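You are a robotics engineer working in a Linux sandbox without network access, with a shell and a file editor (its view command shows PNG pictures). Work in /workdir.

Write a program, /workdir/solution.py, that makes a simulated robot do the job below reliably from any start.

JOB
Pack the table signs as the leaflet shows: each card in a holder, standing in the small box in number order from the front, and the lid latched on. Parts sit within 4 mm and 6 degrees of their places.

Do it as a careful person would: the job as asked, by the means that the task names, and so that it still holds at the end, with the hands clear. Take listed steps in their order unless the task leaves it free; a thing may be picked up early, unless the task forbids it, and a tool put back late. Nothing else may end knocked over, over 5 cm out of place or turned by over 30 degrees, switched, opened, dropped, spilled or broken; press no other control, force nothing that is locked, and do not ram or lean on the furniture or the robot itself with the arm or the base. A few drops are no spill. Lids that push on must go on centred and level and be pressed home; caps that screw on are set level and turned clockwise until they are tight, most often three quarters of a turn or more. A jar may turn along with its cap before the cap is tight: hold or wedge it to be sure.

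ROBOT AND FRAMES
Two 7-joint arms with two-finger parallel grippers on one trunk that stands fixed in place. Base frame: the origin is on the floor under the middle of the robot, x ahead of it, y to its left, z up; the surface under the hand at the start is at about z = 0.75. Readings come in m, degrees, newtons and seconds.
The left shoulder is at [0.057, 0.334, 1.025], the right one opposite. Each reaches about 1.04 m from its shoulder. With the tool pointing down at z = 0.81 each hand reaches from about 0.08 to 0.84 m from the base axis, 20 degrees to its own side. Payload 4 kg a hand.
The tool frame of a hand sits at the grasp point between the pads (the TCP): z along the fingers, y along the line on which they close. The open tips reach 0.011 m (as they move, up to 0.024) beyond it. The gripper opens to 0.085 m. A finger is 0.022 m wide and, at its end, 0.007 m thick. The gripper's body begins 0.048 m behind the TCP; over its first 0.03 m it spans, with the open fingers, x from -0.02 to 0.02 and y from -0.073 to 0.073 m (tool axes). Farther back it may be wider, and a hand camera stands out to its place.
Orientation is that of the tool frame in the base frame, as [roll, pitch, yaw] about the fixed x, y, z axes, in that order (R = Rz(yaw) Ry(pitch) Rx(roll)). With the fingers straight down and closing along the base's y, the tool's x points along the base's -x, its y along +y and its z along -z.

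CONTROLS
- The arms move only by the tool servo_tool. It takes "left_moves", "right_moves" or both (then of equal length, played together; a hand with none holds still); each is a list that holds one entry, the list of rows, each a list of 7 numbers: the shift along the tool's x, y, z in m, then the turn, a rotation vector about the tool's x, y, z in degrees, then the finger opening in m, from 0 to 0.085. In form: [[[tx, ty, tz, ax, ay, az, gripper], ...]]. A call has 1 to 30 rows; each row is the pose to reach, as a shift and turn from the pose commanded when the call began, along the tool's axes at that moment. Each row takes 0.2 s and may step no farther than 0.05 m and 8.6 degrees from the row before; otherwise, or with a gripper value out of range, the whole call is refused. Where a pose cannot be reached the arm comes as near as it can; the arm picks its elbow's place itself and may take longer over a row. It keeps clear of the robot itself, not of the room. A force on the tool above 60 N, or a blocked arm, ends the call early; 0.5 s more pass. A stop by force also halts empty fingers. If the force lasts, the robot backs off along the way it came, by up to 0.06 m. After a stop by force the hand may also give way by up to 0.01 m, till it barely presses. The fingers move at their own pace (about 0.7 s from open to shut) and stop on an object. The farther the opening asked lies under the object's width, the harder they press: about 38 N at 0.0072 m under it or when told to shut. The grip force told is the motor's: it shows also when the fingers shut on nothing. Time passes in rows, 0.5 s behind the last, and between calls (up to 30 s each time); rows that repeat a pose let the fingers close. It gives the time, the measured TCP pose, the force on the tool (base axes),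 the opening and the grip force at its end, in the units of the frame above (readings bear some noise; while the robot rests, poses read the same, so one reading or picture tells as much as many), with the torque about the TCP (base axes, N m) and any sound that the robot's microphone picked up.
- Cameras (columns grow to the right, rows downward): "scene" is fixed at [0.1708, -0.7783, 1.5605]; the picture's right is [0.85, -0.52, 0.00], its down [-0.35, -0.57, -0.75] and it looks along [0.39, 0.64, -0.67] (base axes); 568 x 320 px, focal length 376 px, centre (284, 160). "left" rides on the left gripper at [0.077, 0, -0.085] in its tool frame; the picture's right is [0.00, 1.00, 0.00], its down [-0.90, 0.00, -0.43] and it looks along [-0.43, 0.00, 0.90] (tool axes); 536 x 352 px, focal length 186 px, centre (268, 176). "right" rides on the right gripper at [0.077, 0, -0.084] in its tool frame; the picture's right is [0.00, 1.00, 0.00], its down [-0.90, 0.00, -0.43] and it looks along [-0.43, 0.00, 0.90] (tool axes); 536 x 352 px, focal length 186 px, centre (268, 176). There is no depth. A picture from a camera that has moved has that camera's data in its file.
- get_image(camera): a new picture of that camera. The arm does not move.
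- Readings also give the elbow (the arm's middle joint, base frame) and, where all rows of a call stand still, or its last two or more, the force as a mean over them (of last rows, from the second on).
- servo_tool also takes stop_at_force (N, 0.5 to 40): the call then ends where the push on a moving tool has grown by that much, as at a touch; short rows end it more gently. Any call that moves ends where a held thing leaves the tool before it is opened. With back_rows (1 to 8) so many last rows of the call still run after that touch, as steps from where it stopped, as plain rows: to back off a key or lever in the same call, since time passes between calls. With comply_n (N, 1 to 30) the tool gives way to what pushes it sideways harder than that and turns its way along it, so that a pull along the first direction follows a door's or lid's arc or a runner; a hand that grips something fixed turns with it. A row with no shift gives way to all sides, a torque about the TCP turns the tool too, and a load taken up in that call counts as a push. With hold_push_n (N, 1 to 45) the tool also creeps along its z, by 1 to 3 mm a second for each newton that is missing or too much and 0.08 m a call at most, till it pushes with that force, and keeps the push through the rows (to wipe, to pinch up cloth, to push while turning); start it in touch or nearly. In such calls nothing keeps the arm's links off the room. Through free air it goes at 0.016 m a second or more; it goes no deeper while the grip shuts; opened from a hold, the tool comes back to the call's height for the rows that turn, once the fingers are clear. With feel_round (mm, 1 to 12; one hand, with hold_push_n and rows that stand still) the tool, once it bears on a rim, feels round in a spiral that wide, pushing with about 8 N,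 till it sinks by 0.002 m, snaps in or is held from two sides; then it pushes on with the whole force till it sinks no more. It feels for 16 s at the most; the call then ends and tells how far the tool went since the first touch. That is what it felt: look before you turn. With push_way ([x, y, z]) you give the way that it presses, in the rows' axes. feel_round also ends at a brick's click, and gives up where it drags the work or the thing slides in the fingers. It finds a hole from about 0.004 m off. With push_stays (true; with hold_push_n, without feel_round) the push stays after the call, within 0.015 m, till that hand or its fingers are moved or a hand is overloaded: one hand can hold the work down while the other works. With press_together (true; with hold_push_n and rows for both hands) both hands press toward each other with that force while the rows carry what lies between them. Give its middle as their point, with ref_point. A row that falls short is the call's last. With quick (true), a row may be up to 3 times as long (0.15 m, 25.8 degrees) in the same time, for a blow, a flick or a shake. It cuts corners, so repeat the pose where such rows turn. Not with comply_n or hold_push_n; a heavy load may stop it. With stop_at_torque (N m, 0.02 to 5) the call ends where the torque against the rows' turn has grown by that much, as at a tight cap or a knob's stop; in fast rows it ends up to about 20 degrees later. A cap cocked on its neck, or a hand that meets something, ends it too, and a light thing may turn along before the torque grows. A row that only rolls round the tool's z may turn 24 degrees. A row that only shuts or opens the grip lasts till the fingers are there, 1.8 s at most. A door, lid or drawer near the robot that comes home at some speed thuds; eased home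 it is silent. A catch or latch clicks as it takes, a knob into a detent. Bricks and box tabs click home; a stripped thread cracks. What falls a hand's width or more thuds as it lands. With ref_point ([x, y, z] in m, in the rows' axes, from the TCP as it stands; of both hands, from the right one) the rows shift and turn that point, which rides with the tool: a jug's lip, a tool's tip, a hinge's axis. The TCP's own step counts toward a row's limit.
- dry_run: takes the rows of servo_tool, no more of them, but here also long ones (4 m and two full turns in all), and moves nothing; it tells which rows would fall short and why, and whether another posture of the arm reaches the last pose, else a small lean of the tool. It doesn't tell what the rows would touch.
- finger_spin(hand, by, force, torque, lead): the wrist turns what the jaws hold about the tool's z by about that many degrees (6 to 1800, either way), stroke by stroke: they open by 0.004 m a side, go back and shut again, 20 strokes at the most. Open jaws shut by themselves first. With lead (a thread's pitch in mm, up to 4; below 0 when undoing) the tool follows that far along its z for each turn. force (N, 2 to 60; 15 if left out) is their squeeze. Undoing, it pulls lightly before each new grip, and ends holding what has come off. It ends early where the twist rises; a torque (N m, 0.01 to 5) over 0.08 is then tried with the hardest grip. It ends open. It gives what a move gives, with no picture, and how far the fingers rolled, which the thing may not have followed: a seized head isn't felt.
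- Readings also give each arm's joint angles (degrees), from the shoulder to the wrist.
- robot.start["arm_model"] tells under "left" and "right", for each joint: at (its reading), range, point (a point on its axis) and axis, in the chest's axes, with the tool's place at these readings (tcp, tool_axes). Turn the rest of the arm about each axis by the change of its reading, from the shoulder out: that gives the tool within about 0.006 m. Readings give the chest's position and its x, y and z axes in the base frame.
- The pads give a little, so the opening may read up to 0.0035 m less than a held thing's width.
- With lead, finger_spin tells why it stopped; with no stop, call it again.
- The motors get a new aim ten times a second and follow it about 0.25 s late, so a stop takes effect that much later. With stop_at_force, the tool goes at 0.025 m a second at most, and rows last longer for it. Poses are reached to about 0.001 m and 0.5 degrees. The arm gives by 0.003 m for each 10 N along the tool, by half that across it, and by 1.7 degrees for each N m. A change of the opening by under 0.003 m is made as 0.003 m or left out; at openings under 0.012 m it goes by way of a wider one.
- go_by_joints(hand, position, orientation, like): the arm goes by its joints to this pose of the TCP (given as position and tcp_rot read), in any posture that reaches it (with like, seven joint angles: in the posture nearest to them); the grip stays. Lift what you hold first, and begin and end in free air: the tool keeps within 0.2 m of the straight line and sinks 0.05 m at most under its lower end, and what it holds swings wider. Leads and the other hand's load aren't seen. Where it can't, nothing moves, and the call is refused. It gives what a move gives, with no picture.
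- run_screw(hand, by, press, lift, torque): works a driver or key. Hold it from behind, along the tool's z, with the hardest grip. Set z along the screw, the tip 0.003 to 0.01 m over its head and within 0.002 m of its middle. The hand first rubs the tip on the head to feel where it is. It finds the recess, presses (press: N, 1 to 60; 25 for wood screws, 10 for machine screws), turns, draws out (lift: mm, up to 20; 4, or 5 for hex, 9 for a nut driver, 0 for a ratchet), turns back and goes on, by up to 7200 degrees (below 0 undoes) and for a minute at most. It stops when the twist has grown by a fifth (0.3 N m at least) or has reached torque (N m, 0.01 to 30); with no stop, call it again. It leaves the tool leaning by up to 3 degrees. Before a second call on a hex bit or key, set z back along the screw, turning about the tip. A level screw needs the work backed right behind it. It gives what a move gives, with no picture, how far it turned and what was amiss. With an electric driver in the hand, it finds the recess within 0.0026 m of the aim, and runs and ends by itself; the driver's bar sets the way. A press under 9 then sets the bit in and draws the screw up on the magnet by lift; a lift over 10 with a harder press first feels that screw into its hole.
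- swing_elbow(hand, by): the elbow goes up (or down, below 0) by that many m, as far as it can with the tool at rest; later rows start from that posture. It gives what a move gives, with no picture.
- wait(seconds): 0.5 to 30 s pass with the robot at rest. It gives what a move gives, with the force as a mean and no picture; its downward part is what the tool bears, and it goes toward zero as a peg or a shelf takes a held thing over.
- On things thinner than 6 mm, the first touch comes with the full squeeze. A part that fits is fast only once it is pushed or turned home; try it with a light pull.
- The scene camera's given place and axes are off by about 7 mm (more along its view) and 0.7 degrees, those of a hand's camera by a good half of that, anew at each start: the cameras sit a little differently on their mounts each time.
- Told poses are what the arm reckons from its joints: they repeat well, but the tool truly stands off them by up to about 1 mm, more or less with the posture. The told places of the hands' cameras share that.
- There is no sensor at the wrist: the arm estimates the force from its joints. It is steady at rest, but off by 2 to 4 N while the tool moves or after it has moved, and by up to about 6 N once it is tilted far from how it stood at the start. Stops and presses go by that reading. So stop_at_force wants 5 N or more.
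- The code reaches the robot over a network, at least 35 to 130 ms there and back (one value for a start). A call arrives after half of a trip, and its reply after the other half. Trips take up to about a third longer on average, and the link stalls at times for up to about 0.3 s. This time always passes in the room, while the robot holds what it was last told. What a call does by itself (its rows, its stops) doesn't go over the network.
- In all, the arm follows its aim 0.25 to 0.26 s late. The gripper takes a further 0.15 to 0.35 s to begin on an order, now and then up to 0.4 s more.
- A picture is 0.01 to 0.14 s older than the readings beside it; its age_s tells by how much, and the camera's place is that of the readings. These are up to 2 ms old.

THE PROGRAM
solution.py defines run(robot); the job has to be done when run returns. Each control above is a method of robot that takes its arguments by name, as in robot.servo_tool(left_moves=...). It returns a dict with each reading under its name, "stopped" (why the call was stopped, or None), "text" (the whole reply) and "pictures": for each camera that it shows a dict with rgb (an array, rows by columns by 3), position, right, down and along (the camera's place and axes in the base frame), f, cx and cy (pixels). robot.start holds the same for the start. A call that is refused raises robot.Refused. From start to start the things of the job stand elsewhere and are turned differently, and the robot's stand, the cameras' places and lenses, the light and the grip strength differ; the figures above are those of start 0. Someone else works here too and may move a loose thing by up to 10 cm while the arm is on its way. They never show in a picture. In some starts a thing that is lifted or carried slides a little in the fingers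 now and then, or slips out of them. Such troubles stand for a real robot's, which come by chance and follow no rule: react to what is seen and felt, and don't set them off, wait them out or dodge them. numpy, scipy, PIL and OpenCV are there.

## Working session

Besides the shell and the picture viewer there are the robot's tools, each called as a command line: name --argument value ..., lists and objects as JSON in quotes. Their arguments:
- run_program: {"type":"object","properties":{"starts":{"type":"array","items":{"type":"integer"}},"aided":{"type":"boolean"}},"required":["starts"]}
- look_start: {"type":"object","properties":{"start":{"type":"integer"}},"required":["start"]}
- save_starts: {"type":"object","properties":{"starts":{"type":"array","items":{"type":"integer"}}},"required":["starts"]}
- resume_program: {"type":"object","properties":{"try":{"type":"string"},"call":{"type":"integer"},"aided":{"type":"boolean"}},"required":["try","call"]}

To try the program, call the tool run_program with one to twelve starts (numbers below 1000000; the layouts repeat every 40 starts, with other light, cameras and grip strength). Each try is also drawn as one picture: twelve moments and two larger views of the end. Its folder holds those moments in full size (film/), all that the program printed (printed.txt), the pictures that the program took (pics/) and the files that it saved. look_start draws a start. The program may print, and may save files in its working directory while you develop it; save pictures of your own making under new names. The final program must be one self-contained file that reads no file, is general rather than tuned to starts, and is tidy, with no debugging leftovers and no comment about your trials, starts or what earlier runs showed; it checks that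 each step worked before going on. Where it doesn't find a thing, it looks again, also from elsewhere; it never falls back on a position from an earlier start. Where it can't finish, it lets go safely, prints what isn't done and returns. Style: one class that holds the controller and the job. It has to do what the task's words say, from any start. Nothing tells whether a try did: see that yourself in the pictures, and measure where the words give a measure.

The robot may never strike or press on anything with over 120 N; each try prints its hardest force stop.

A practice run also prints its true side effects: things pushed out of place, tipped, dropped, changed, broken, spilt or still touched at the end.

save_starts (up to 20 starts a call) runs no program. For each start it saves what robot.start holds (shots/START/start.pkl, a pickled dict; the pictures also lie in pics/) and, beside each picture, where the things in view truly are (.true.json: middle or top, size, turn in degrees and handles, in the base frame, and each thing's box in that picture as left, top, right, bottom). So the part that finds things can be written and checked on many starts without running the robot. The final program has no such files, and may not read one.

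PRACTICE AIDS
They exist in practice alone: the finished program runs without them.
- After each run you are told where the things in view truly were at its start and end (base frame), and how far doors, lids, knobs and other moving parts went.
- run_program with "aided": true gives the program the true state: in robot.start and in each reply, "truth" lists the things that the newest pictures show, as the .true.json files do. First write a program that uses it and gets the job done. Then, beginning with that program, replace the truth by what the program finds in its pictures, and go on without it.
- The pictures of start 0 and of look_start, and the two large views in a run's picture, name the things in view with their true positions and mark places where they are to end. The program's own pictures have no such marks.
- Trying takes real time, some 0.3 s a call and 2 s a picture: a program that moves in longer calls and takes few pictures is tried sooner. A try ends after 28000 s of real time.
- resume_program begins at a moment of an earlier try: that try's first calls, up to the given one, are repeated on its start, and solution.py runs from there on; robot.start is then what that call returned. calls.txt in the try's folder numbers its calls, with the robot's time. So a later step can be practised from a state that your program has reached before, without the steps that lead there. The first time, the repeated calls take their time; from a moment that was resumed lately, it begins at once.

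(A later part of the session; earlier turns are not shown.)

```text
Trouble: the right arm fell short.
  (call 242, picture 86)
  MISS survey right [-3.8  7.2 10.  -0.   0.  -0. ] [384.1 279.2 955.   34.9 -18.4 -76.2] [  72.   61.  -22.   41.   58.   89. -166.] call 244
  MISS survey right [ 375.2 -440.1  388.5  -42.1   30.5  117.3] [ 500. -400. 1045.   -0.  -35.   60.] [  72.   61.  -22.   41.   58.   89. -166.] call 246
Trouble: the right arm fell short.
  (call 246, picture 86)
  MISS survey right [-3.8  7.3 10.   0.  -0.  -0. ] [384.  279.2 955.   34.9 -18.4 -76.2] [  72.   61.  -22.   41.   58.   89. -166.] call 248
  MISS survey right [-156.3 -629.2   64.1    3.    19.8   73.7] [ 505. -350. 1060.   -0.  -22.   -0.] [  72.   61.  -22.   41.   58.   89. -166.] call 250
Trouble: the right arm fell short.
Not done: the holder for the green card is not in its bay, nor is what comes after that.
  MISS park right [-3.8  7.2 10.   0.   0.   0. ] [384.1 279.2 955.   34.9 -18.4 -76.2] [  72.   61.  -22.   41.   58.   89. -166.] call 252
  MISS park right [ 319.2 -694.1  125.2   -1.6   37.6  100.5] [ 440. -490. 1010.   -0.  -10.   30.] [  72.   61.  -22.   41.   58.   89. -166.] call 254
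Trouble: the right arm fell short.
t 718.3 calls 254 pictures 86

start 126: the program ran to its end; ended at 609 s after 347 calls; force stops 0; side effects: none; picture: runs/073_start126/film.png
truly, at the start (base frame, m): small clear box middle [0.572, -0.183, 0.797], turned -90.0 degrees; lid with the black handle middle [0.565, -0.449, 0.769], turned -176.0 degrees; acrylic sign holder middle [0.457, 0.04, 0.781], turned -92.0 degrees; red table card middle [0.704, 0.222, 0.791], turned 16.0 degrees; acrylic sign holder middle [0.538, 0.054, 0.781], turned -83.0 degrees; yellow table card middle [0.721, 0.165, 0.791], turned 16.0 degrees; acrylic sign holder middle [0.623, 0.039, 0.781], turned -85.0 degrees; green table card middle [0.696, 0.251, 0.791], turned 16.0 degrees; acrylic sign holder middle [0.81, -0.001, 0.781], turned -64.0 degrees; blue table card middle [0.714, 0.19, 0.791], turned 16.0 degrees; left latch of the small box middle [0.573, -0.069, 0.81], turned to 158.0 degrees (shut 0.0, open 158.0); right latch of the small box middle [0.572, -0.296, 0.81], turned to 158.0 degrees (shut 0.0, open 158.0); marker pack middle [0.515, 0.335, 0.759], turned -3.0 degrees; card rack middle [0.709, 0.206, 0.76], turned 16.0 degrees
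truly, at the end (base frame, m): small clear box middle [0.574, -0.185, 0.797], turned -91.0 degrees; lid with the black handle middle [0.573, -0.185, 0.85], turned -91.0 degrees; acrylic sign holder middle [0.553, -0.184, 0.785], turned -91.0 degrees; red table card middle [0.512, -0.183, 0.793], turned -91.0 degrees; acrylic sign holder middle [0.636, -0.185, 0.785], turned -91.0 degrees; yellow table card middle [0.553, -0.183, 0.793], turned -91.0 degrees; acrylic sign holder middle [0.512, -0.184, 0.785], turned -91.0 degrees; green table card middle [0.594, -0.185, 0.793], turned -91.0 degrees; acrylic sign holder middle [0.594, -0.185, 0.785], turned -91.0 degrees; blue table card middle [0.636, -0.186, 0.793], turned -91.0 degrees; brown kit box left front ear middle [0.467, 0.491, 0.751], turned to -0.0 degrees (shut 90.0, open 0.0); brown kit box left side middle [0.467, 0.613, 0.751], turned to 0.0 degrees (shut 90.0, open 0.0); right latch of the small box middle [0.573, -0.292, 0.84], turned to -0.0 degrees (shut 0.0, open 158.0); brown kit box front wall middle [0.59, 0.49, 0.751], turned to -0.0 degrees (shut 90.0, open 0.0); brown kit box wall top middle [0.59, 0.46, 0.751], turned to -0.0 degrees (shut 90.0, open 0.0); marker pack middle [0.515, 0.335, 0.759], turned -3.0 degrees
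truly, parts that move: left latch of the small box turns from 0 (shut) to 158 (open) degrees: 158 at the start, -0 to 158 on the way, -0 at the end; right latch of the small box turns from 0 (shut) to 158 (open) degrees: 158 at the start, -0 to 158 on the way, -0 at the end; brown kit box inner wall turns from 90 (shut) to 0 (open) degrees: -0 at the start, -0 to -0 on the way, -0 at the end; brown kit box wall top turns from 90 (shut) to 0 (open) degrees: -0 at the start, -0 to -0 on the way, -0 at the end; brown kit box left front ear turns from 90 (shut) to 0 (open) degrees: -0 at the start, -0 to -0 on the way, -0 at the end; brown kit box left side turns from 90 (shut) to 0 (open) degrees: 0 at the start, 0 to 0 on the way, 0 at the end; brown kit box front wall turns from 90 (shut) to 0 (open) degrees: -0 at the start, -0 to -0 on the way, -0 at the end; brown kit box right front ear turns from 90 (shut) to 0 (open) degrees: -0 at the start, -0 to -0 on the way, -0 at the end
  (call 8, picture 0)
Trouble: the right hand lost what it held.
  (call 70, picture 18)
Trouble: the left hand lost what it held.
  (call 180, picture 50)
  askew 0.34 [121, 437, 42] 2 true [([121, 437, 41], 2)] call 194 picture 56
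The signs are packed and the lid is latched.
t 609.4 calls 347 pictures 97

start 127: the program ran to its end; ended at 452 s after 282 calls; force stops 0; side effects: none; picture: runs/073_start127/film.png
truly, at the start (base frame, m): small clear box middle [0.609, -0.194, 0.797], turned -81.0 degrees; lid with the black handle middle [0.636, -0.47, 0.769], turned -72.0 degrees; acrylic sign holder middle [0.516, 0.04, 0.781], turned -84.0 degrees; red table card middle [0.663, 0.236, 0.791], turned -7.0 degrees; acrylic sign holder middle [0.598, 0.029, 0.781], turned -88.0 degrees; yellow table card middle [0.656, 0.176, 0.791], turned -7.0 degrees; acrylic sign holder middle [0.68, 0.047, 0.781], turned -86.0 degrees; green table card middle [0.667, 0.265, 0.791], turned -7.0 degrees; acrylic sign holder middle [0.824, -0.002, 0.781], turned -88.0 degrees; blue table card middle [0.659, 0.202, 0.791], turned -7.0 degrees; left latch of the small box middle [0.59, -0.082, 0.81], turned to 158.0 degrees (shut 0.0, open 158.0); right latch of the small box middle [0.627, -0.306, 0.81], turned to 158.0 degrees (shut 0.0, open 158.0); marker pack middle [0.565, 0.335, 0.759], turned -3.0 degrees; card rack middle [0.661, 0.219, 0.76], turned -7.0 degrees
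truly, at the end (base frame, m): small clear box middle [0.609, -0.195, 0.797], turned -81.0 degrees; lid with the black handle middle [0.608, -0.196, 0.85], turned -81.0 degrees; acrylic sign holder middle [0.588, -0.198, 0.785], turned -81.0 degrees; red table card middle [0.547, -0.205, 0.793], turned -81.0 degrees; acrylic sign holder middle [0.669, -0.186, 0.785], turned -81.0 degrees; yellow table card middle [0.588, -0.197, 0.793], turned -81.0 degrees; acrylic sign holder middle [0.548, -0.205, 0.785], turned -81.0 degrees; green table card middle [0.629, -0.193, 0.793], turned -81.0 degrees; acrylic sign holder middle [0.629, -0.192, 0.785], turned -81.0 degrees; blue table card middle [0.669, -0.186, 0.793], turned -81.0 degrees; right latch of the small box middle [0.625, -0.301, 0.84], turned to 0.0 degrees (shut 0.0, open 158.0); marker pack middle [0.565, 0.335, 0.759], turned -3.0 degrees; card rack middle [0.662, 0.225, 0.76], turned -6.0 degrees; table sign leaflet middle [0.858, -0.39, 0.895], turned -90.0 degrees
truly, parts that move: left latch of the small box turns from 0 (shut) to 158 (open) degrees: 158 at the start, -0 to 158 on the way, 0 at the end; right latch of the small box turns from 0 (shut) to 158 (open) degrees: 158 at the start, -0 to 158 on the way, 0 at the end; brown kit box inner wall turns from 90 (shut) to 0 (open) degrees: -0 at the start, -0 to -0 on the way, -0 at the end; brown kit box wall top turns from 90 (shut) to 0 (open) degrees: -0 at the start, -0 to -0 on the way, -0 at the end; brown kit box left front ear turns from 90 (shut) to 0 (open) degrees: -0 at the start, -0 to -0 on the way, -0 at the end; brown kit box front wall turns from 90 (shut) to 0 (open) degrees: -0 at the start, -0 to -0 on the way, -0 at the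 end; brown kit box left side turns from 90 (shut) to 0 (open) degrees: 0 at the start, 0 to 0 on the way, 0 at the end; brown kit box right front ear turns from 90 (shut) to 0 (open) degrees: -0 at the start, -0 to -0 on the way, -0 at the end
  (call 8, picture 0)
The signs are packed and the lid is latched.
t 451.9 calls 282 pictures 76

start 128: the program did not end by itself; ended at 110 s after 64 calls; force stops 0; side effects: none; picture: runs/073_start128/film.png
truly, at the start (base frame, m): small clear box middle [0.546, -0.188, 0.797], turned -102.0 degrees; lid with the black handle middle [0.573, -0.476, 0.769], turned -90.0 degrees; acrylic sign holder middle [0.452, 0.08, 0.781], turned -89.0 degrees; red table card middle [0.579, 0.214, 0.791], turned 9.0 degrees; acrylic sign holder middle [0.545, 0.033, 0.781], turned -90.0 degrees; yellow table card middle [0.589, 0.155, 0.791], turned 9.0 degrees; acrylic sign holder middle [0.608, 0.032, 0.781], turned -92.0 degrees; green table card middle [0.574, 0.244, 0.791], turned 9.0 degrees; acrylic sign holder middle [0.781, -0.046, 0.781], turned -116.0 degrees; blue table card middle [0.585, 0.181, 0.791], turned 9.0 degrees; right latch of the small box middle [0.522, -0.299, 0.81], turned to 158.0 degrees (shut 0.0, open 158.0); left latch of the small box middle [0.57, -0.077, 0.81], turned to 158.0 degrees (shut 0.0, open 158.0); table sign leaflet middle [0.794, -0.391, 0.895], turned -92.0 degrees; card rack middle [0.582, 0.198, 0.76], turned 9.0 degrees; marker pack middle [0.515, 0.335, 0.759], turned -3.0 degrees
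truly, at the end (base frame, m): small clear box middle [0.546, -0.188, 0.797], turned -102.0 degrees; lid with the black handle middle [0.573, -0.476, 0.769], turned -90.0 degrees; acrylic sign holder middle [0.444, 0.085, 0.781], turned -93.0 degrees; red table card middle [0.579, 0.214, 0.791], turned 9.0 degrees; acrylic sign holder middle [0.606, -0.201, 0.785], turned -102.0 degrees; yellow table card middle [0.589, 0.155, 0.791], turned 9.0 degrees; acrylic sign holder middle [0.471, -0.025, 0.793], turned 136.0 degrees; green table card middle [0.574, 0.244, 0.791], turned 9.0 degrees; acrylic sign holder middle [0.781, -0.046, 0.781], turned -116.0 degrees; blue table card middle [0.585, 0.181, 0.791], turned 9.0 degrees; right latch of the small box middle [0.522, -0.299, 0.81], turned to 158.0 degrees (shut 0.0, open 158.0); left latch of the small box middle [0.57, -0.077, 0.81], turned to 158.0 degrees (shut 0.0, open 158.0); brown kit box left front ear middle [0.467, 0.491, 0.751], turned to -0.0 degrees (shut 90.0, open 0.0); brown kit box left side middle [0.467, 0.613, 0.751], turned to 0.0 degrees (shut 90.0, open 0.0); brown kit box front wall middle [0.59, 0.49, 0.751], turned to -0.0 degrees (shut 90.0, open 0.0); brown kit box wall top middle [0.59, 0.46, 0.751], turned to -0.0 degrees (shut 90.0, open 0.0)
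truly, parts that move: right latch of the small box turns from 0 (shut) to 158 (open) degrees: 158 at the start, 158 to 158 on the way, 158 at the end; left latch of the small box turns from 0 (shut) to 158 (open) degrees: 158 at the start, 158 to 158 on the way, 158 at the end; brown kit box inner wall turns from 90 (shut) to 0 (open) degrees: -0 at the start, -0 to -0 on the way, -0 at the end; brown kit box wall top turns from 90 (shut) to 0 (open) degrees: -0 at the start, -0 to -0 on the way, -0 at the end; brown kit box left front ear turns from 90 (shut) to 0 (open) degrees: -0 at the start, -0 to -0 on the way, -0 at the end; brown kit box left side turns from 90 (shut) to 0 (open) degrees: 0 at the start, 0 to 0 on the way, 0 at the end; brown kit box front wall turns from 90 (shut) to 0 (open) degrees: -0 at the start, -0 to -0 on the way, -0 at the end
  (call 8, picture 0)
Trouble: the right hand lost what it held.
  (call 50, picture 13)

start 129: the program ran to its end; ended at 610 s after 319 calls; force stops 0; side effects: none; picture: runs/073_start129/film.png
truly, at the start (base frame, m): small clear box middle [0.571, -0.218, 0.797], turned -82.0 degrees; lid with the black handle middle [0.566, -0.489, 0.769], turned -72.0 degrees; acrylic sign holder middle [0.463, 0.025, 0.781], turned -84.0 degrees; red table card middle [0.685, 0.228, 0.791], turned -15.0 degrees; acrylic sign holder middle [0.541, 0.034, 0.781], turned -103.0 degrees; yellow table card middle [0.669, 0.17, 0.791], turned -15.0 degrees; acrylic sign holder middle [0.622, 0.016, 0.781], turned -95.0 degrees; green table card middle [0.693, 0.257, 0.791], turned -15.0 degrees; acrylic sign holder middle [0.785, -0.019, 0.781], turned -82.0 degrees; blue table card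 middle [0.676, 0.195, 0.791], turned -15.0 degrees; right latch of the small box middle [0.586, -0.33, 0.81], turned to 158.0 degrees (shut 0.0, open 158.0); left latch of the small box middle [0.556, -0.105, 0.81], turned to 158.0 degrees (shut 0.0, open 158.0); brown kit box left front ear middle [0.467, 0.491, 0.751], turned to -0.0 degrees (shut 90.0, open 0.0); brown kit box left side middle [0.467, 0.613, 0.751], turned to 0.0 degrees (shut 90.0, open 0.0); brown kit box left back ear middle [0.467, 0.736, 0.751], turned to 0.0 degrees (shut 90.0, open 0.0); brown kit box front wall middle [0.59, 0.49, 0.751], turned to -0.0 degrees (shut 90.0, open 0.0)
truly, at the end (base frame, m): small clear box middle [0.572, -0.219, 0.797], turned -82.0 degrees; lid with the black handle middle [0.573, -0.219, 0.85], turned -83.0 degrees; acrylic sign holder middle [0.511, -0.227, 0.785], turned -82.0 degrees; red table card middle [0.512, -0.226, 0.793], turned -82.0 degrees; acrylic sign holder middle [0.633, -0.211, 0.785], turned -83.0 degrees; yellow table card middle [0.552, -0.22, 0.793], turned -82.0 degrees; acrylic sign holder middle [0.552, -0.221, 0.785], turned -82.0 degrees; green table card middle [0.593, -0.215, 0.793], turned -82.0 degrees; acrylic sign holder middle [0.593, -0.215, 0.785], turned -82.0 degrees; blue table card middle [0.633, -0.211, 0.793], turned -83.0 degrees; brown kit box left front ear middle [0.467, 0.491, 0.751], turned to -0.0 degrees (shut 90.0, open 0.0); right latch of the small box middle [0.586, -0.325, 0.84], turned to -0.0 degrees (shut 0.0, open 158.0); marker pack middle [0.515, 0.335, 0.759], turned -3.0 degrees; table sign leaflet middle [0.797, -0.399, 0.895], turned -90.0 degrees; left latch of the small box middle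 [0.558, -0.112, 0.84], turned to 0.0 degrees (shut 0.0, open 158.0)
truly, parts that move: right latch of the small box turns from 0 (shut) to 158 (open) degrees: 158 at the start, -0 to 158 on the way, -0 at the end; left latch of the small box turns from 0 (shut) to 158 (open) degrees: 158 at the start, -0 to 158 on the way, 0 at the end; brown kit box left front ear turns from 90 (shut) to 0 (open) degrees: -0 at the start, -0 to -0 on the way, -0 at the end; brown kit box left side turns from 90 (shut) to 0 (open) degrees: 0 at the start, 0 to 0 on the way, 0 at the end; brown kit box left back ear turns from 90 (shut) to 0 (open) degrees: 0 at the start, 0 to 0 on the way, 0 at the end; brown kit box front wall turns from 90 (shut) to 0 (open) degrees: -0 at the start, -0 to -0 on the way, -0 at the end; brown kit box wall top turns from 90 (shut) to 0 (open) degrees: -0 at the start, -0 to -0 on the way, -0 at the end; brown kit box inner wall turns from 90 (shut) to 0 (open) degrees: -0 at the start, -0 to -0 on the way, -0 at the end
  (call 8, picture 0)
Trouble: the holder has been moved.
  (call 47, picture 14)
Trouble: the blue card has been moved.
  (call 198, picture 59)
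  askew 0.51 [163, 404, 41] 4 true [([163, 403, 40], 6)] call 212 picture 65
The signs are packed and the lid is latched.
t 609.6 calls 319 pictures 94

start 130: the program ran to its end; ended at 669 s after 391 calls; force stops 0; side effects: none; picture: runs/073_start130/film.png
truly, at the start (base frame, m): small clear box middle [0.637, -0.207, 0.797], turned -96.0 degrees; lid with the black handle middle [0.617, -0.466, 0.769], turned 91.0 degrees; acrylic sign holder middle [0.495, 0.044, 0.781], turned -87.0 degrees; red table card middle [0.589, 0.211, 0.791], turned 3.0 degrees; acrylic sign holder middle [0.59, 0.024, 0.781], turned -88.0 degrees; yellow table card middle [0.592, 0.151, 0.791], turned 3.0 degrees; acrylic sign holder middle [0.676, 0.04, 0.781], turned -83.0 degrees; green table card middle [0.588, 0.241, 0.791], turned 3.0 degrees; acrylic sign holder middle [0.784, 0.066, 0.781], turned -104.0 degrees; blue table card middle [0.591, 0.178, 0.791], turned 3.0 degrees; right latch of the small box middle [0.625, -0.32, 0.81], turned to 158.0 degrees (shut 0.0, open 158.0); left latch of the small box middle [0.65, -0.094, 0.81], turned to 158.0 degrees (shut 0.0, open 158.0); card rack middle [0.59, 0.195, 0.76], turned 3.0 degrees; marker pack middle [0.565, 0.335, 0.759], turned -3.0 degrees; table sign leaflet middle [0.858, -0.39, 0.895], turned -90.0 degrees
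truly, at the end (base frame, m): small clear box middle [0.638, -0.208, 0.797], turned -96.0 degrees; lid with the black handle middle [0.638, -0.209, 0.85], turned 84.0 degrees; acrylic sign holder middle [0.617, -0.205, 0.785], turned -97.0 degrees; red table card middle [0.577, -0.202, 0.793], turned 83.0 degrees; acrylic sign holder middle [0.698, -0.214, 0.785], turned -96.0 degrees; yellow table card middle [0.617, -0.205, 0.793], turned -97.0 degrees; acrylic sign holder middle [0.577, -0.202, 0.785], turned -97.0 degrees; green table card middle [0.659, -0.209, 0.793], turned -96.0 degrees; acrylic sign holder middle [0.659, -0.21, 0.785], turned -97.0 degrees; blue table card middle [0.698, -0.213, 0.793], turned -96.0 degrees; right latch of the small box middle [0.626, -0.315, 0.84], turned to 0.0 degrees (shut 0.0, open 158.0); marker pack middle [0.565, 0.335, 0.759], turned -3.0 degrees; card rack middle [0.59, 0.202, 0.76], turned 2.0 degrees; table sign leaflet middle [0.858, -0.39, 0.895], turned -90.0 degrees
truly, parts that move: right latch of the small box turns from 0 (shut) to 158 (open) degrees: 158 at the start, -0 to 158 on the way, 0 at the end; left latch of the small box turns from 0 (shut) to 158 (open) degrees: 158 at the start, -0 to 158 on the way, 0 at the end; brown kit box inner wall turns from 90 (shut) to 0 (open) degrees: -0 at the start, -0 to -0 on the way, -0 at the end; brown kit box wall top turns from 90 (shut) to 0 (open) degrees: -0 at the start, -0 to -0 on the way, -0 at the end; brown kit box left front ear turns from 90 (shut) to 0 (open) degrees: -0 at the start, -0 to -0 on the way, -0 at the end; brown kit box left side turns from 90 (shut) to 0 (open) degrees: 0 at the start, 0 to 0 on the way, 0 at the end; brown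 kit box front wall turns from 90 (shut) to 0 (open) degrees: -0 at the start, -0 to -0 on the way, -0 at the end
  (call 8, picture 0)
Trouble: the right hand lost what it held.
  (call 70, picture 18)
Trouble: the left hand lost what it held.
  (call 135, picture 36)
The signs are packed and the lid is latched.
t 668.9 calls 391 pictures 99

start 131: the program ran to its end; ended at 700 s after 397 calls; force stops 0; side effects: none; picture: runs/073_start131/film.png
truly, at the start (base frame, m): small clear box middle [0.671, -0.1, 0.797], turned -82.0 degrees; lid with the black handle middle [0.686, -0.395, 0.769], turned 18.0 degrees; acrylic sign holder middle [0.543, 0.168, 0.781], turned -93.0 degrees; red table card middle [0.657, 0.337, 0.791], turned 6.0 degrees; acrylic sign holder middle [0.641, 0.119, 0.781], turned -102.0 degrees; yellow table card middle [0.663, 0.278, 0.791], turned 6.0 degrees; acrylic sign holder middle [0.715, 0.162, 0.781], turned -87.0 degrees; green table card middle [0.654, 0.367, 0.791], turned 6.0 degrees; acrylic sign holder middle [0.899, 0.064, 0.781], turned -61.0 degrees; blue table card middle [0.66, 0.304, 0.791], turned 6.0 degrees; marker pack middle [0.615, 0.435, 0.759], turned -3.0 degrees; card rack middle [0.659, 0.32, 0.76], turned 6.0 degrees; red timer middle [0.765, 0.435, 0.759], turned -95.0 degrees; brown kit box inner wall middle [0.69, 0.531, 0.751], turned to -0.0 degrees (shut 90.0, open 0.0); brown kit box left front ear middle [0.567, 0.591, 0.751], turned to -0.0 degrees (shut 90.0, open 0.0); brown kit box wall top middle [0.69, 0.56, 0.751], turned to -0.0 degrees (shut 90.0, open 0.0)
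truly, at the end (base frame, m): small clear box middle [0.674, -0.109, 0.797], turned -82.0 degrees; lid with the black handle middle [0.674, -0.107, 0.85], turned 98.0 degrees; acrylic sign holder middle [0.655, -0.112, 0.785], turned -81.0 degrees; red table card middle [0.614, -0.118, 0.793], turned -81.0 degrees; acrylic sign holder middle [0.735, -0.099, 0.785], turned -81.0 degrees; yellow table card middle [0.654, -0.112, 0.793], turned -81.0 degrees; acrylic sign holder middle [0.614, -0.119, 0.785], turned -81.0 degrees; green table card middle [0.694, -0.107, 0.793], turned -81.0 degrees; acrylic sign holder middle [0.694, -0.106, 0.785], turned -81.0 degrees; blue table card middle [0.734, -0.099, 0.793], turned -81.0 degrees; brown kit box left front ear middle [0.567, 0.591, 0.751], turned to -0.0 degrees (shut 90.0, open 0.0); marker pack middle [0.615, 0.435, 0.759], turned -3.0 degrees; brown kit box inner wall middle [0.69, 0.531, 0.751], turned to -0.0 degrees (shut 90.0, open 0.0); brown kit box left side middle [0.567, 0.713, 0.751], turned to 0.0 degrees (shut 90.0, open 0.0); brown kit box wall top middle [0.69, 0.56, 0.751], turned to -0.0 degrees (shut 90.0, open 0.0); card rack middle [0.657, 0.331, 0.76], turned 5.0 degrees
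truly, parts that move: brown kit box inner wall turns from 90 (shut) to 0 (open) degrees: -0 at the start, -0 to -0 on the way, -0 at the end; brown kit box left front ear turns from 90 (shut) to 0 (open) degrees: -0 at the start, -0 to -0 on the way, -0 at the end; brown kit box wall top turns from 90 (shut) to 0 (open) degrees: -0 at the start, -0 to -0 on the way, -0 at the end; right latch of the small box turns from 0 (shut) to 158 (open) degrees: 158 at the start, -0 to 158 on the way, 0 at the end; left latch of the small box turns from 0 (shut) to 158 (open) degrees: 158 at the start, -0 to 158 on the way, -0 at the end; brown kit box left side turns from 90 (shut) to 0 (open) degrees: 0 at the start, 0 to 0 on the way, 0 at the end; brown kit box front wall turns from 90 (shut) to 0 (open) degrees: -0 at the start, -0 to -0 on the way, -0 at the end
  (call 8, picture 0)
Trouble: the holder has been moved.
  (call 88, picture 23)
  (call 122, picture 33)
  MISS release left [-7.8  2.4 15.7 -1.  -3.2 -0.5] [599.9 132.6 968.2  -0.1  -9.5 -89.7] [  6.  41. -20.  67.   7.  72.  66.] call 198
  (call 343, picture 95)
The signs are packed and the lid is latched.
t 700.2 calls 397 pictures 107
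```

```bash
cd /workdir; ls; ls runs 2>/dev/null | tail -20; ls -d *073* */073* 2>/dev/null
```

```text
dev
ed.py
lay.py
lay2.py
mk.sh
mont.py
p
pics
rot.py
rs.py
runs
shots
sn.py
solution.py
src
start0
up.py
v
070_start9
071_start24
072_start1
072_start2
072_start3
072_start4
072_start5
072_start6
073_start120
073_start121
073_start122
073_start123
073_start124
073_start125
073_start126
073_start127
073_start128
073_start129
073_start130
073_start131
runs/073_start120
runs/073_start121
runs/073_start122
runs/073_start123
runs/073_start124
runs/073_start125
runs/073_start126
runs/073_start127
runs/073_start128
runs/073_start129
runs/073_start130
runs/073_start131
```

```bash
cd /workdir; ls runs/073_start128 | head -80; cat runs/073_start128/printed.txt; cat runs/073_start128/log.txt | tail -40; tail -20 runs/073_start128/calls.txt | cut -c1-250
```

```text
calls.txt
film
film.png
joints.txt
log.txt
pics
printed.txt
solution.py
v_000_left.png
v_000_right.png
v_001_survey.pkl
v_001_survey.png
v_002_survey.pkl
v_002_survey.png
v_003_survey.pkl
v_003_survey.png
v_004_survey.pkl
v_004_survey.png
v_005_bay_filled.pkl
v_005_bay_filled.png
v_006_bay_filled.pkl
v_006_bay_filled.png
v_007_lift_holder.pkl
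v_007_lift_holder.png
v_008_lift_holder.pkl
v_008_lift_holder.png
v_009_enter_bay.pkl
v_009_enter_bay.png
v_010_bay_filled.pkl
v_010_bay_filled.png
v_011_bay_filled.pkl
v_011_bay_filled.png
v_012_lift_holder.pkl
v_012_lift_holder.png
v_013_lift_holder.pkl
v_013_lift_holder.png
v_014_survey.pkl
v_014_survey.png
v_015_survey.pkl
v_015_survey.png
v_016_survey.pkl
v_016_survey.png
v_017_survey.pkl
v_017_survey.png
v_018_find_holders.pkl
v_018_find_holders.png
v_019_find_holders.pkl
v_019_find_holders.png
  (call 8, picture 0)
Trouble: the right hand lost what it held.
  (call 50, picture 13)
SURVEY call 8 t 20.5 picture 1
  4 survey        EDGE      bright q 1.12 step [-50.6   0.    0.    0.    0.   -0. ]
  6 bay_filled    BOX       pale   q 0.82 step [0.  0.1 0.  0.  0.  0. ] err [-0.5 -1.2  0. ] yaw -0.1 tilt 0
  7 lift_holder   HOLDER    pale   q 0.86 step [0. 0. 0. 0. 0. 0.] err [-0.3 -0.2  0. ] yaw -0.2 tilt 0
  8 lift_holder   HOLDER    pale   q 0.87 step [-0.   0.   0.   0.   0.  -0.1] err [-0.3 -0.2  0. ] yaw -0.4 tilt 0
    shut right 7.2 call 27
  9 enter_bay     BOX       pale   q 0.80 step [-0.4  0.1 -0.7  0.   0.  -0. ] err [-0.8 -0.7 -0.7] yaw -0.3 tilt 0
  9 enter_bay     HOLDER    pale   q 0.65 step [ 0.3 -0.2 -0.4  0.  -0.3  0. ] err [-0.8 -0.6 -1.1] yaw -0.0 tilt 10
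    call 33 t 63.4 set_down [] stopped in row 25 (right hand): the force on the tool changed by as mu
    set down [-0.  -0.6  0.1 -0.   0.1  0.2]
 11 bay_filled    BOX       pale   q 0.83 step [ 0.   0.1 -0.1  0.   0.   0. ] err [-0.3 -0.8 -1.1] yaw -0.2 tilt 0
 11 bay_filled    HOLDER    pale   q 0.48 step [ 0.  -0.3  0.   0.   0.  -0.4] err [-0.8 -0.1 -0.1] yaw -0.7 tilt 0
 11 bay_filled    BOX       pale   q 0.82 step [ 0.   0.1 -0.1  0.   0.   0. ] err [-0.4 -0.8 -1.1] yaw -0.2 tilt 0
 11 bay_filled    HOLDER    pale   q 0.48 step [ 0.  -0.4  0.   0.   0.  -0.4] err [-0.8 -0.1 -0.1] yaw -0.7 tilt 0
 12 lift_holder   HOLDER    pale   q 0.87 step [ 0. -0.  0.  0.  0. -0.] err [-0.7 -0.5  0. ] yaw -0.3 tilt 0
 13 lift_holder   HOLDER    pale   q 0.85 step [ 0.3 -0.3  0.   0.   0.   0.3] err [-0.4 -0.8  0. ] yaw 0.0 tilt 0
    shut right 7.2 call 46
    call 50 t 85.0 enter_bay [] stopped in row 6 (right hand): the held thing left the tool; the comma
SURVEY call 50 t 85.0 picture 14
 17 survey        EDGE      bright q 1.08 step [-50.7   0.    0.    0.    0.   -0. ]
 19 find_holders  BOX       pale   q 0.81 step [-0.   0.1 -0.4  0.   0.  -0. ] err [-0.4 -0.6 -0.4] yaw -0.2 tilt 0
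 19 find_holders  HOLDER    pale   q 0.16 step [-4.   4.   0.   0.   0.   0.1] err [-4.5 86.3 -0.4] yaw -0.1 tilt 0
 19 find_holders  HOLDER    pale   q 0.39 step [-0.  -0.3  0.   0.   0.  -0.4] err [-0.6  0.  -0.4] yaw -0.6 tilt 0
45 78.4 s get_image
46 79.8 s servo_tool
47 80.7 s servo_tool
48 81.8 s servo_tool
49 83.3 s servo_tool
50 85.0 s servo_tool
51 85.8 s servo_tool
52 89.0 s servo_tool
53 89.0 s get_image
54 91.2 s servo_tool
55 91.3 s get_image
56 93.4 s servo_tool
57 93.5 s get_image
58 95.7 s servo_tool
59 95.8 s get_image
60 105.6 s servo_tool
61 108.7 s servo_tool
62 108.8 s get_image
63 109.9 s servo_tool
64 110.0 s get_image
```

```bash
cd /workdir; grep -n "^def \|^class \|    def " src/main.py; wc src/main.py; cat src/dev.py
```

```text
39:def shift(x=0.0, y=0.0, z=0.0):
45:def turn(axes, degrees):
51:def nudges(steps):
60:def offset(pose, reference):
66:def apart(pose, other):
70:def yaw_of(pose):
74:def level(pose, z):
78:def facing(pose, heading):
83:def tool(heading=0.0, lean=0.0):
88:def pinch(height, lean, along=0.0):
93:def attitude(pose):
101:def from_attitude(values):
105:def reckon(arm, joints):
115:def stretch(hand, pose):
120:def reaches(hand, *poses):
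124:def strain(hand, pose):
133:def within_reach(hand, pose):
140:def gripper_balls(opening):
150:def clearance(balls, blocks, *poses):
164:def edges(*lines, mirror="", spacing=15.0):
179:def placed(model, pose):
227:def outline(camera, corners, shape, zoom=1):
234:def finger_mask(mount, gap, shape):
246:def view_of(rgb, camera, clear):
250:def shade(view, kind):
264:def without(view, model, poses):
275:def slopes(view, kind, blur):
284:def responses(view, model, poses, kind, blur):
297:def score(views, model, poses, kind, blur):
303:def match(views, model, pose, kind="pale"):
309:def first(entry):
313:def best(fits):
317:def refine(views, model, pose, spread, kind="pale", samples=1500, rounds=12, prior=0.002):
331:def sift(views, model, middle, steps, kind, count):
345:def search(views, model, middle, span, turns, kind="pale", count=3):
353:def search_askew(views, model, middle, span, turns, heading=0, kind="pale"):
365:def locate(views, model, guess, least, name, kind="pale", fine=(3, 3, 4, 0, 0, 1.5)):
373:def calibrate(rgb):
382:def latch_angle(view, box, hand):
388:    def darkness(angle):
394:def require(condition, trouble):
399:class Packer:
402:    def __init__(self, robot):
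426:    def note(self, reply):
431:    def pose(self, hand):
434:    def gap(self, hand):
437:    def force(self, hand):
440:    def look(self, hand):
450:    def path(self, hand, poses, step):
463:    def play(self, paths, pressing=False, **options):
485:    def settle(self, hand, goal, stopped, pressing):
495:    def move(self, hand, *poses, step=40, **options):
498:    def fingers(self, hand, opening):
502:    def rise(self, hand, height, **options):
506:    def travel(self, hand, pose, opening=OPEN):
517:    def home(self, hand):
528:    def park(self, hand):
533:    def grasp(self, hand, thing, width, slack=0):
544:    def carried(self, hand):
547:    def release(self, hand, opening, back):
552:    def approach(self, hand, *poses, step=12):
559:    def carry(self, hand, *poses, step=30, **options):
563:    def set_down(self, hand, place):
568:    def put_back(self, hand):
576:    def seat(self, hand, place):
589:    def survey(self):
613:    def missing(self):
617:    def unexplained(self, views):
622:    def add_holders(self, views, candidates):
624:        def has_room(holder):
636:    def find_holders(self):
649:    def fallen_holders(self, views):
658:    def leans(self, holder):
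662:    def find_box(self, views):
665:    def inspect(self, hand):
678:    def seated(self):
681:    def obstacles(self):
690:    def lane(self):
695:    def free_spot(self, hand, grip):
710:    def plan_rescue(self, thing, grips, width):
723:    def rescue(self, thing, plan, width, model=None, aside=0):
737:    def bay(self, colour):
740:    def bay_entry(self, colour):
745:    def reaches_bay(self, hand, colour, grip):
750:    def holder_way(holder, grip, roll):
756:    def plan_holder(self, holder, colour):
773:    def take_holder(self, colour):
791:    def holder_grips(holder):
800:    def lift_holder(self, hand, guess, grip, roll):
816:    def glide(self, hand):
821:        def free(pose):
828:    def put_aside(self, hand):
838:    def enter_bay(self, hand, colour):
853:    def fill_bay(self, colour):
865:    def check_bays(self):
874:    def bay_filled(self, colour):
880:    def mouth(self, hand, colour):
884:    def reaches_mouth(self, hand, colour, grip):
888:    def showing(self, hand):
893:    def see_flat(self, hand, colour, guess):
901:    def rub(self, hand, opening, poses):
915:    def plan_stroke(self, start, end, leans):
926:    def drag_card(self, start, end):
931:    def rake(self, card):
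945:    def turn_card(self, flat, twist):
955:    def edge_grip(card):
959:    def plan_edge(self, flat):
972:    def take_flat_card(self, colour, flat):
1001:    def find_card(self, colour):
1010:    def lay_down(self, hand):
1020:    def take_askew_card(self, colour, card):
1035:    def take_card(self, colour):
1065:    def measure_card(self, hand, colour):
1077:    def hand_over(self, giver):
1090:    def insert_card(self, colour):
1116:    def card_seated(self, colour):
1125:    def beside(self, hand, y, z):
1130:    def under_latch(angle, radius):
1135:    def see_latch(self, hand):
1143:    def latch_raised(self, hand):
1147:    def set_latch(self, hand):
1156:    def raise_latch(self, hand):
1166:    def lid_seat(self):
1169:    def find_lid(self):
1180:    def take_lid(self):
1195:    def put_lid_on(self):
1210:    def lid_seated(self):
1221:    def latches_shut(self):
1225:    def shut_latches(self):
1227:        def both(points):
1248:    def persist(self, done, act, *what):
1267:    def steps(self):
1277:    def run(self):
1293:def run(robot):
 1294  8498 66482 src/main.py


# ---- development only
import pickle, sys
np.set_printoptions(precision=1, suppress=True, linewidth=170)
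LOG = open("log.txt", "w", buffering=1)
JOINTS = open("joints.txt", "w", buffering=1)
def caller(skip=("look", "note", "play", "move", "carry", "travel", "fingers", "<listcomp>", "<genexpr>", "locate", "inspect", "find_box", "refine", "logged", "settle", "missed", "both", "rise", "check_bays", "path")):
    f = sys._getframe(2)
    while f.f_code.co_name in skip: f = f.f_back
    return f.f_code.co_name
def as_frame(t): return shift(t["centre"][0] * 1000, t["centre"][1] * 1000, t["foot_top_z"][0] * 1000) @ turn("z", t["yaw"])
plain_refine = refine
def logged(views, model, pose, spread, kind="pale", **kw):
    fit, q = plain_refine(views, model, pose, spread, kind, **kw)
    if sys._getframe(1).f_code.co_name in ("search", "calibrate", "search_askew", "<listcomp>", "<genexpr>") or tuple(spread[:2]) == (25, 25): return fit, q
    name = next((k for k, v in globals().items() if v is model and k.isupper()), "?")
    key = {"BOX": "small clear", "LID": "lid with", "HOLDER": "holder", "HOLDER_SIDE": "holder", "HOLDER_OUTLINE": "holder", "SHUT_BOX": "small clear"}.get(name, kind + " table")
    if name == "HOLDER" and q < 0.15: return fit, q
    ts = [t for t in getattr(views[-1], "truth", None) or [] if key in t["name"]]
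    s = f"{getattr(views[-1], 'number', 0):3d} {caller():13s} {name:9s} {kind:6s} q {q:.2f} step {offset(fit, pose)}"
    if ts:
        mid = fit @ shift(z={"BOX": 47, "SHUT_BOX": 47, "LID": 19, "HOLDER": 31, "HOLDER_SIDE": 31, "HOLDER_OUTLINE": 31}.get(name, 35))
        t = min(ts, key=lambda t: norm(np.multiply(t["centre"], 1000) - mid[:3, 3]))
        s += f" err {mid[:3, :3].T @ (mid[:3, 3] - np.multiply(t['centre'], 1000))} yaw {(yaw_of(fit) - t['yaw'] + 45) % 90 - 45:.1f} tilt {t['tilt']}"
    print(s, file=LOG)
    return fit, q
refine = logged
plain_latch = latch_angle
def latch_angle(view, box, hand):
    a = plain_latch(view, box, hand)
    print(f"{view.number:3d} latch {hand} {a} true", [t.get("now") for t in view.truth or [] if hand + " latch" in t["name"]], file=LOG)
    return a
class Dev(Packer):
    def __init__(self, robot):
        self.count = self.calls = 0
        if "RESUME" in globals():
            global calibrate
            calibrate = lambda hand: np.array(RESUME["mount"][hand])
            robot.start["pictures"] = {h: {"rgb": h} for h in SIDE}
            super().__init__(robot)
            self.calls = RESUME["call"]
            self.box = np.array(RESUME["box"])
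            self.slots = {k: np.array(v) for k, v in RESUME["slots"].items()}; self.origin = {h: shift(560, 60, TABLE) for h in SIDE}
            self.cards = {k: np.array(v) for k, v in RESUME["cards"].items()}
            self.held = {k: np.array(v) for k, v in RESUME["held"].items() if 0.6 < self.gap(k) < 17}
            self.opening = {h: 0 if h in self.held else min(OPEN, max(0, self.gap(h))) for h in SIDE}
            return
        super().__init__(robot)
        for hand in SIDE: cv2.imwrite(f"v_000_{hand}.png", robot.start["pictures"][hand]["rgb"][..., ::-1])
    def note(self, reply):
        self.calls += 1
        print(self.calls, caller(), *[np.round(reply[h + "_joint angles"]).astype(int) for h in SIDE if h + "_joint angles" in reply], file=JOINTS)
        heard = [l for l in reply["text"].split("\n") if l.startswith("heard")]
        if heard or reply.get("stopped"): print(f"    call {self.calls} t {reply['time_s']} {caller()} {heard} {(reply.get('stopped') or '')[:70]}", file=LOG)
        if any("thud" in l for l in heard): print("  thud", caller(), "call", self.calls)
        return super().note(reply)
    def settle(self, hand, goal, stopped, pressing):
        try: super().settle(hand, goal, stopped, pressing)
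        finally: self.missed(hand, goal, stopped, pressing)
    def missed(self, hand, goal, stopped, pressing):
        miss = offset(self.pose(hand), goal)
        if not (stopped or pressing) and caller() != "rub" and norm(miss[:3]) > 3: print("  MISS", caller(), hand, miss, attitude(goal), np.round(self.state[hand + "_joint angles"]), "call", self.calls)
    def set_down(self, hand, place):
        height = super().set_down(hand, place)
        print("    set down", offset(self.pose(hand) @ self.held[hand], place), file=LOG)
        if height > 7: print("  high touch", caller(), round(height, 1), "call", self.calls)
        return height
    def look(self, hand):
        view = super().look(hand)
        self.count += 1
        tag = caller()
        view.truth, view.number = self.state.get("truth"), self.count
        cv2.imwrite(f"v_{self.count:03d}_{tag}.png", view.rgb[..., ::-1].astype(np.uint8))
        pickle.dump(dict(hand=hand, tag=tag, call=self.calls, truth=view.truth, mount=self.mount[hand], box=self.box, slots=dict(self.slots), poses={h: self.pose(h) for h in SIDE}, gaps={h: self.gap(h) for h in SIDE}, held=dict(self.held)), open(f"v_{self.count:03d}_{tag}.pkl", "wb"))
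        return view
    def survey(self):
        print(f"SURVEY call {self.calls} t {self.state['time_s']} picture {self.count + 1}", file=LOG)
        if self.calls > 5: print(f"  (call {self.calls}, picture {self.count})")
        super().survey()
    def rescue(self, thing, plan, *a, **k):
        print("  rescue", (inv(self.box) @ thing @ (0, 0, 31, 1))[:3], Rotation.from_matrix(thing[:3, :3]).as_euler("xyz", degrees=True), plan[0], attitude(plan[2]), "call", self.calls, "picture", self.count)
        super().rescue(thing, plan, *a, **k)
    def find_card(self, colour):
        card, q = super().find_card(colour)
        rel = lambda p: (inv(self.box) @ p)[:3].round().astype(int).tolist()
        ts = [t for v in self.overview + self.inspect("right") for t in v.truth or [] if colour + " table" in t["name"]]
        print(f"  askew {q:.2f}", rel(card @ (0, 0, 35, 1)), round(np.degrees(np.arccos(card[2, 2]))), "true", [(rel(np.r_[np.multiply(t["centre"], 1000), 1]), t["tilt"]) for t in ts[-1:]], "call", self.calls, "picture", self.count)
        return card, q
    def fingers(self, hand, opening):
        super().fingers(hand, opening)
        if opening == 0: print("    shut", hand, round(self.gap(hand), 1), "call", self.calls, file=LOG)
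    def see_flat(self, hand, colour, guess):
        flat = super().see_flat(hand, colour, guess)
        print("  flat", hand, flat[:2, 3], round(yaw_of(flat)), "call", self.calls, "picture", self.count, file=LOG)
        return flat
    def plan_edge(self, flat):
        hand, goal = super().plan_edge(flat)
        print("  edge", self.edge[0, 3].round(), "lane", self.lane()[:2, 3], hand, goal[:2, 3], round(yaw_of(goal)), file=LOG)
        return hand, goal
def run(robot):
    d = globals().get('X', Dev)(robot)
    try: d.run()
    except KeyboardInterrupt: pass
    print("t", d.state["time_s"], "calls", d.calls, "pictures", d.count)
```

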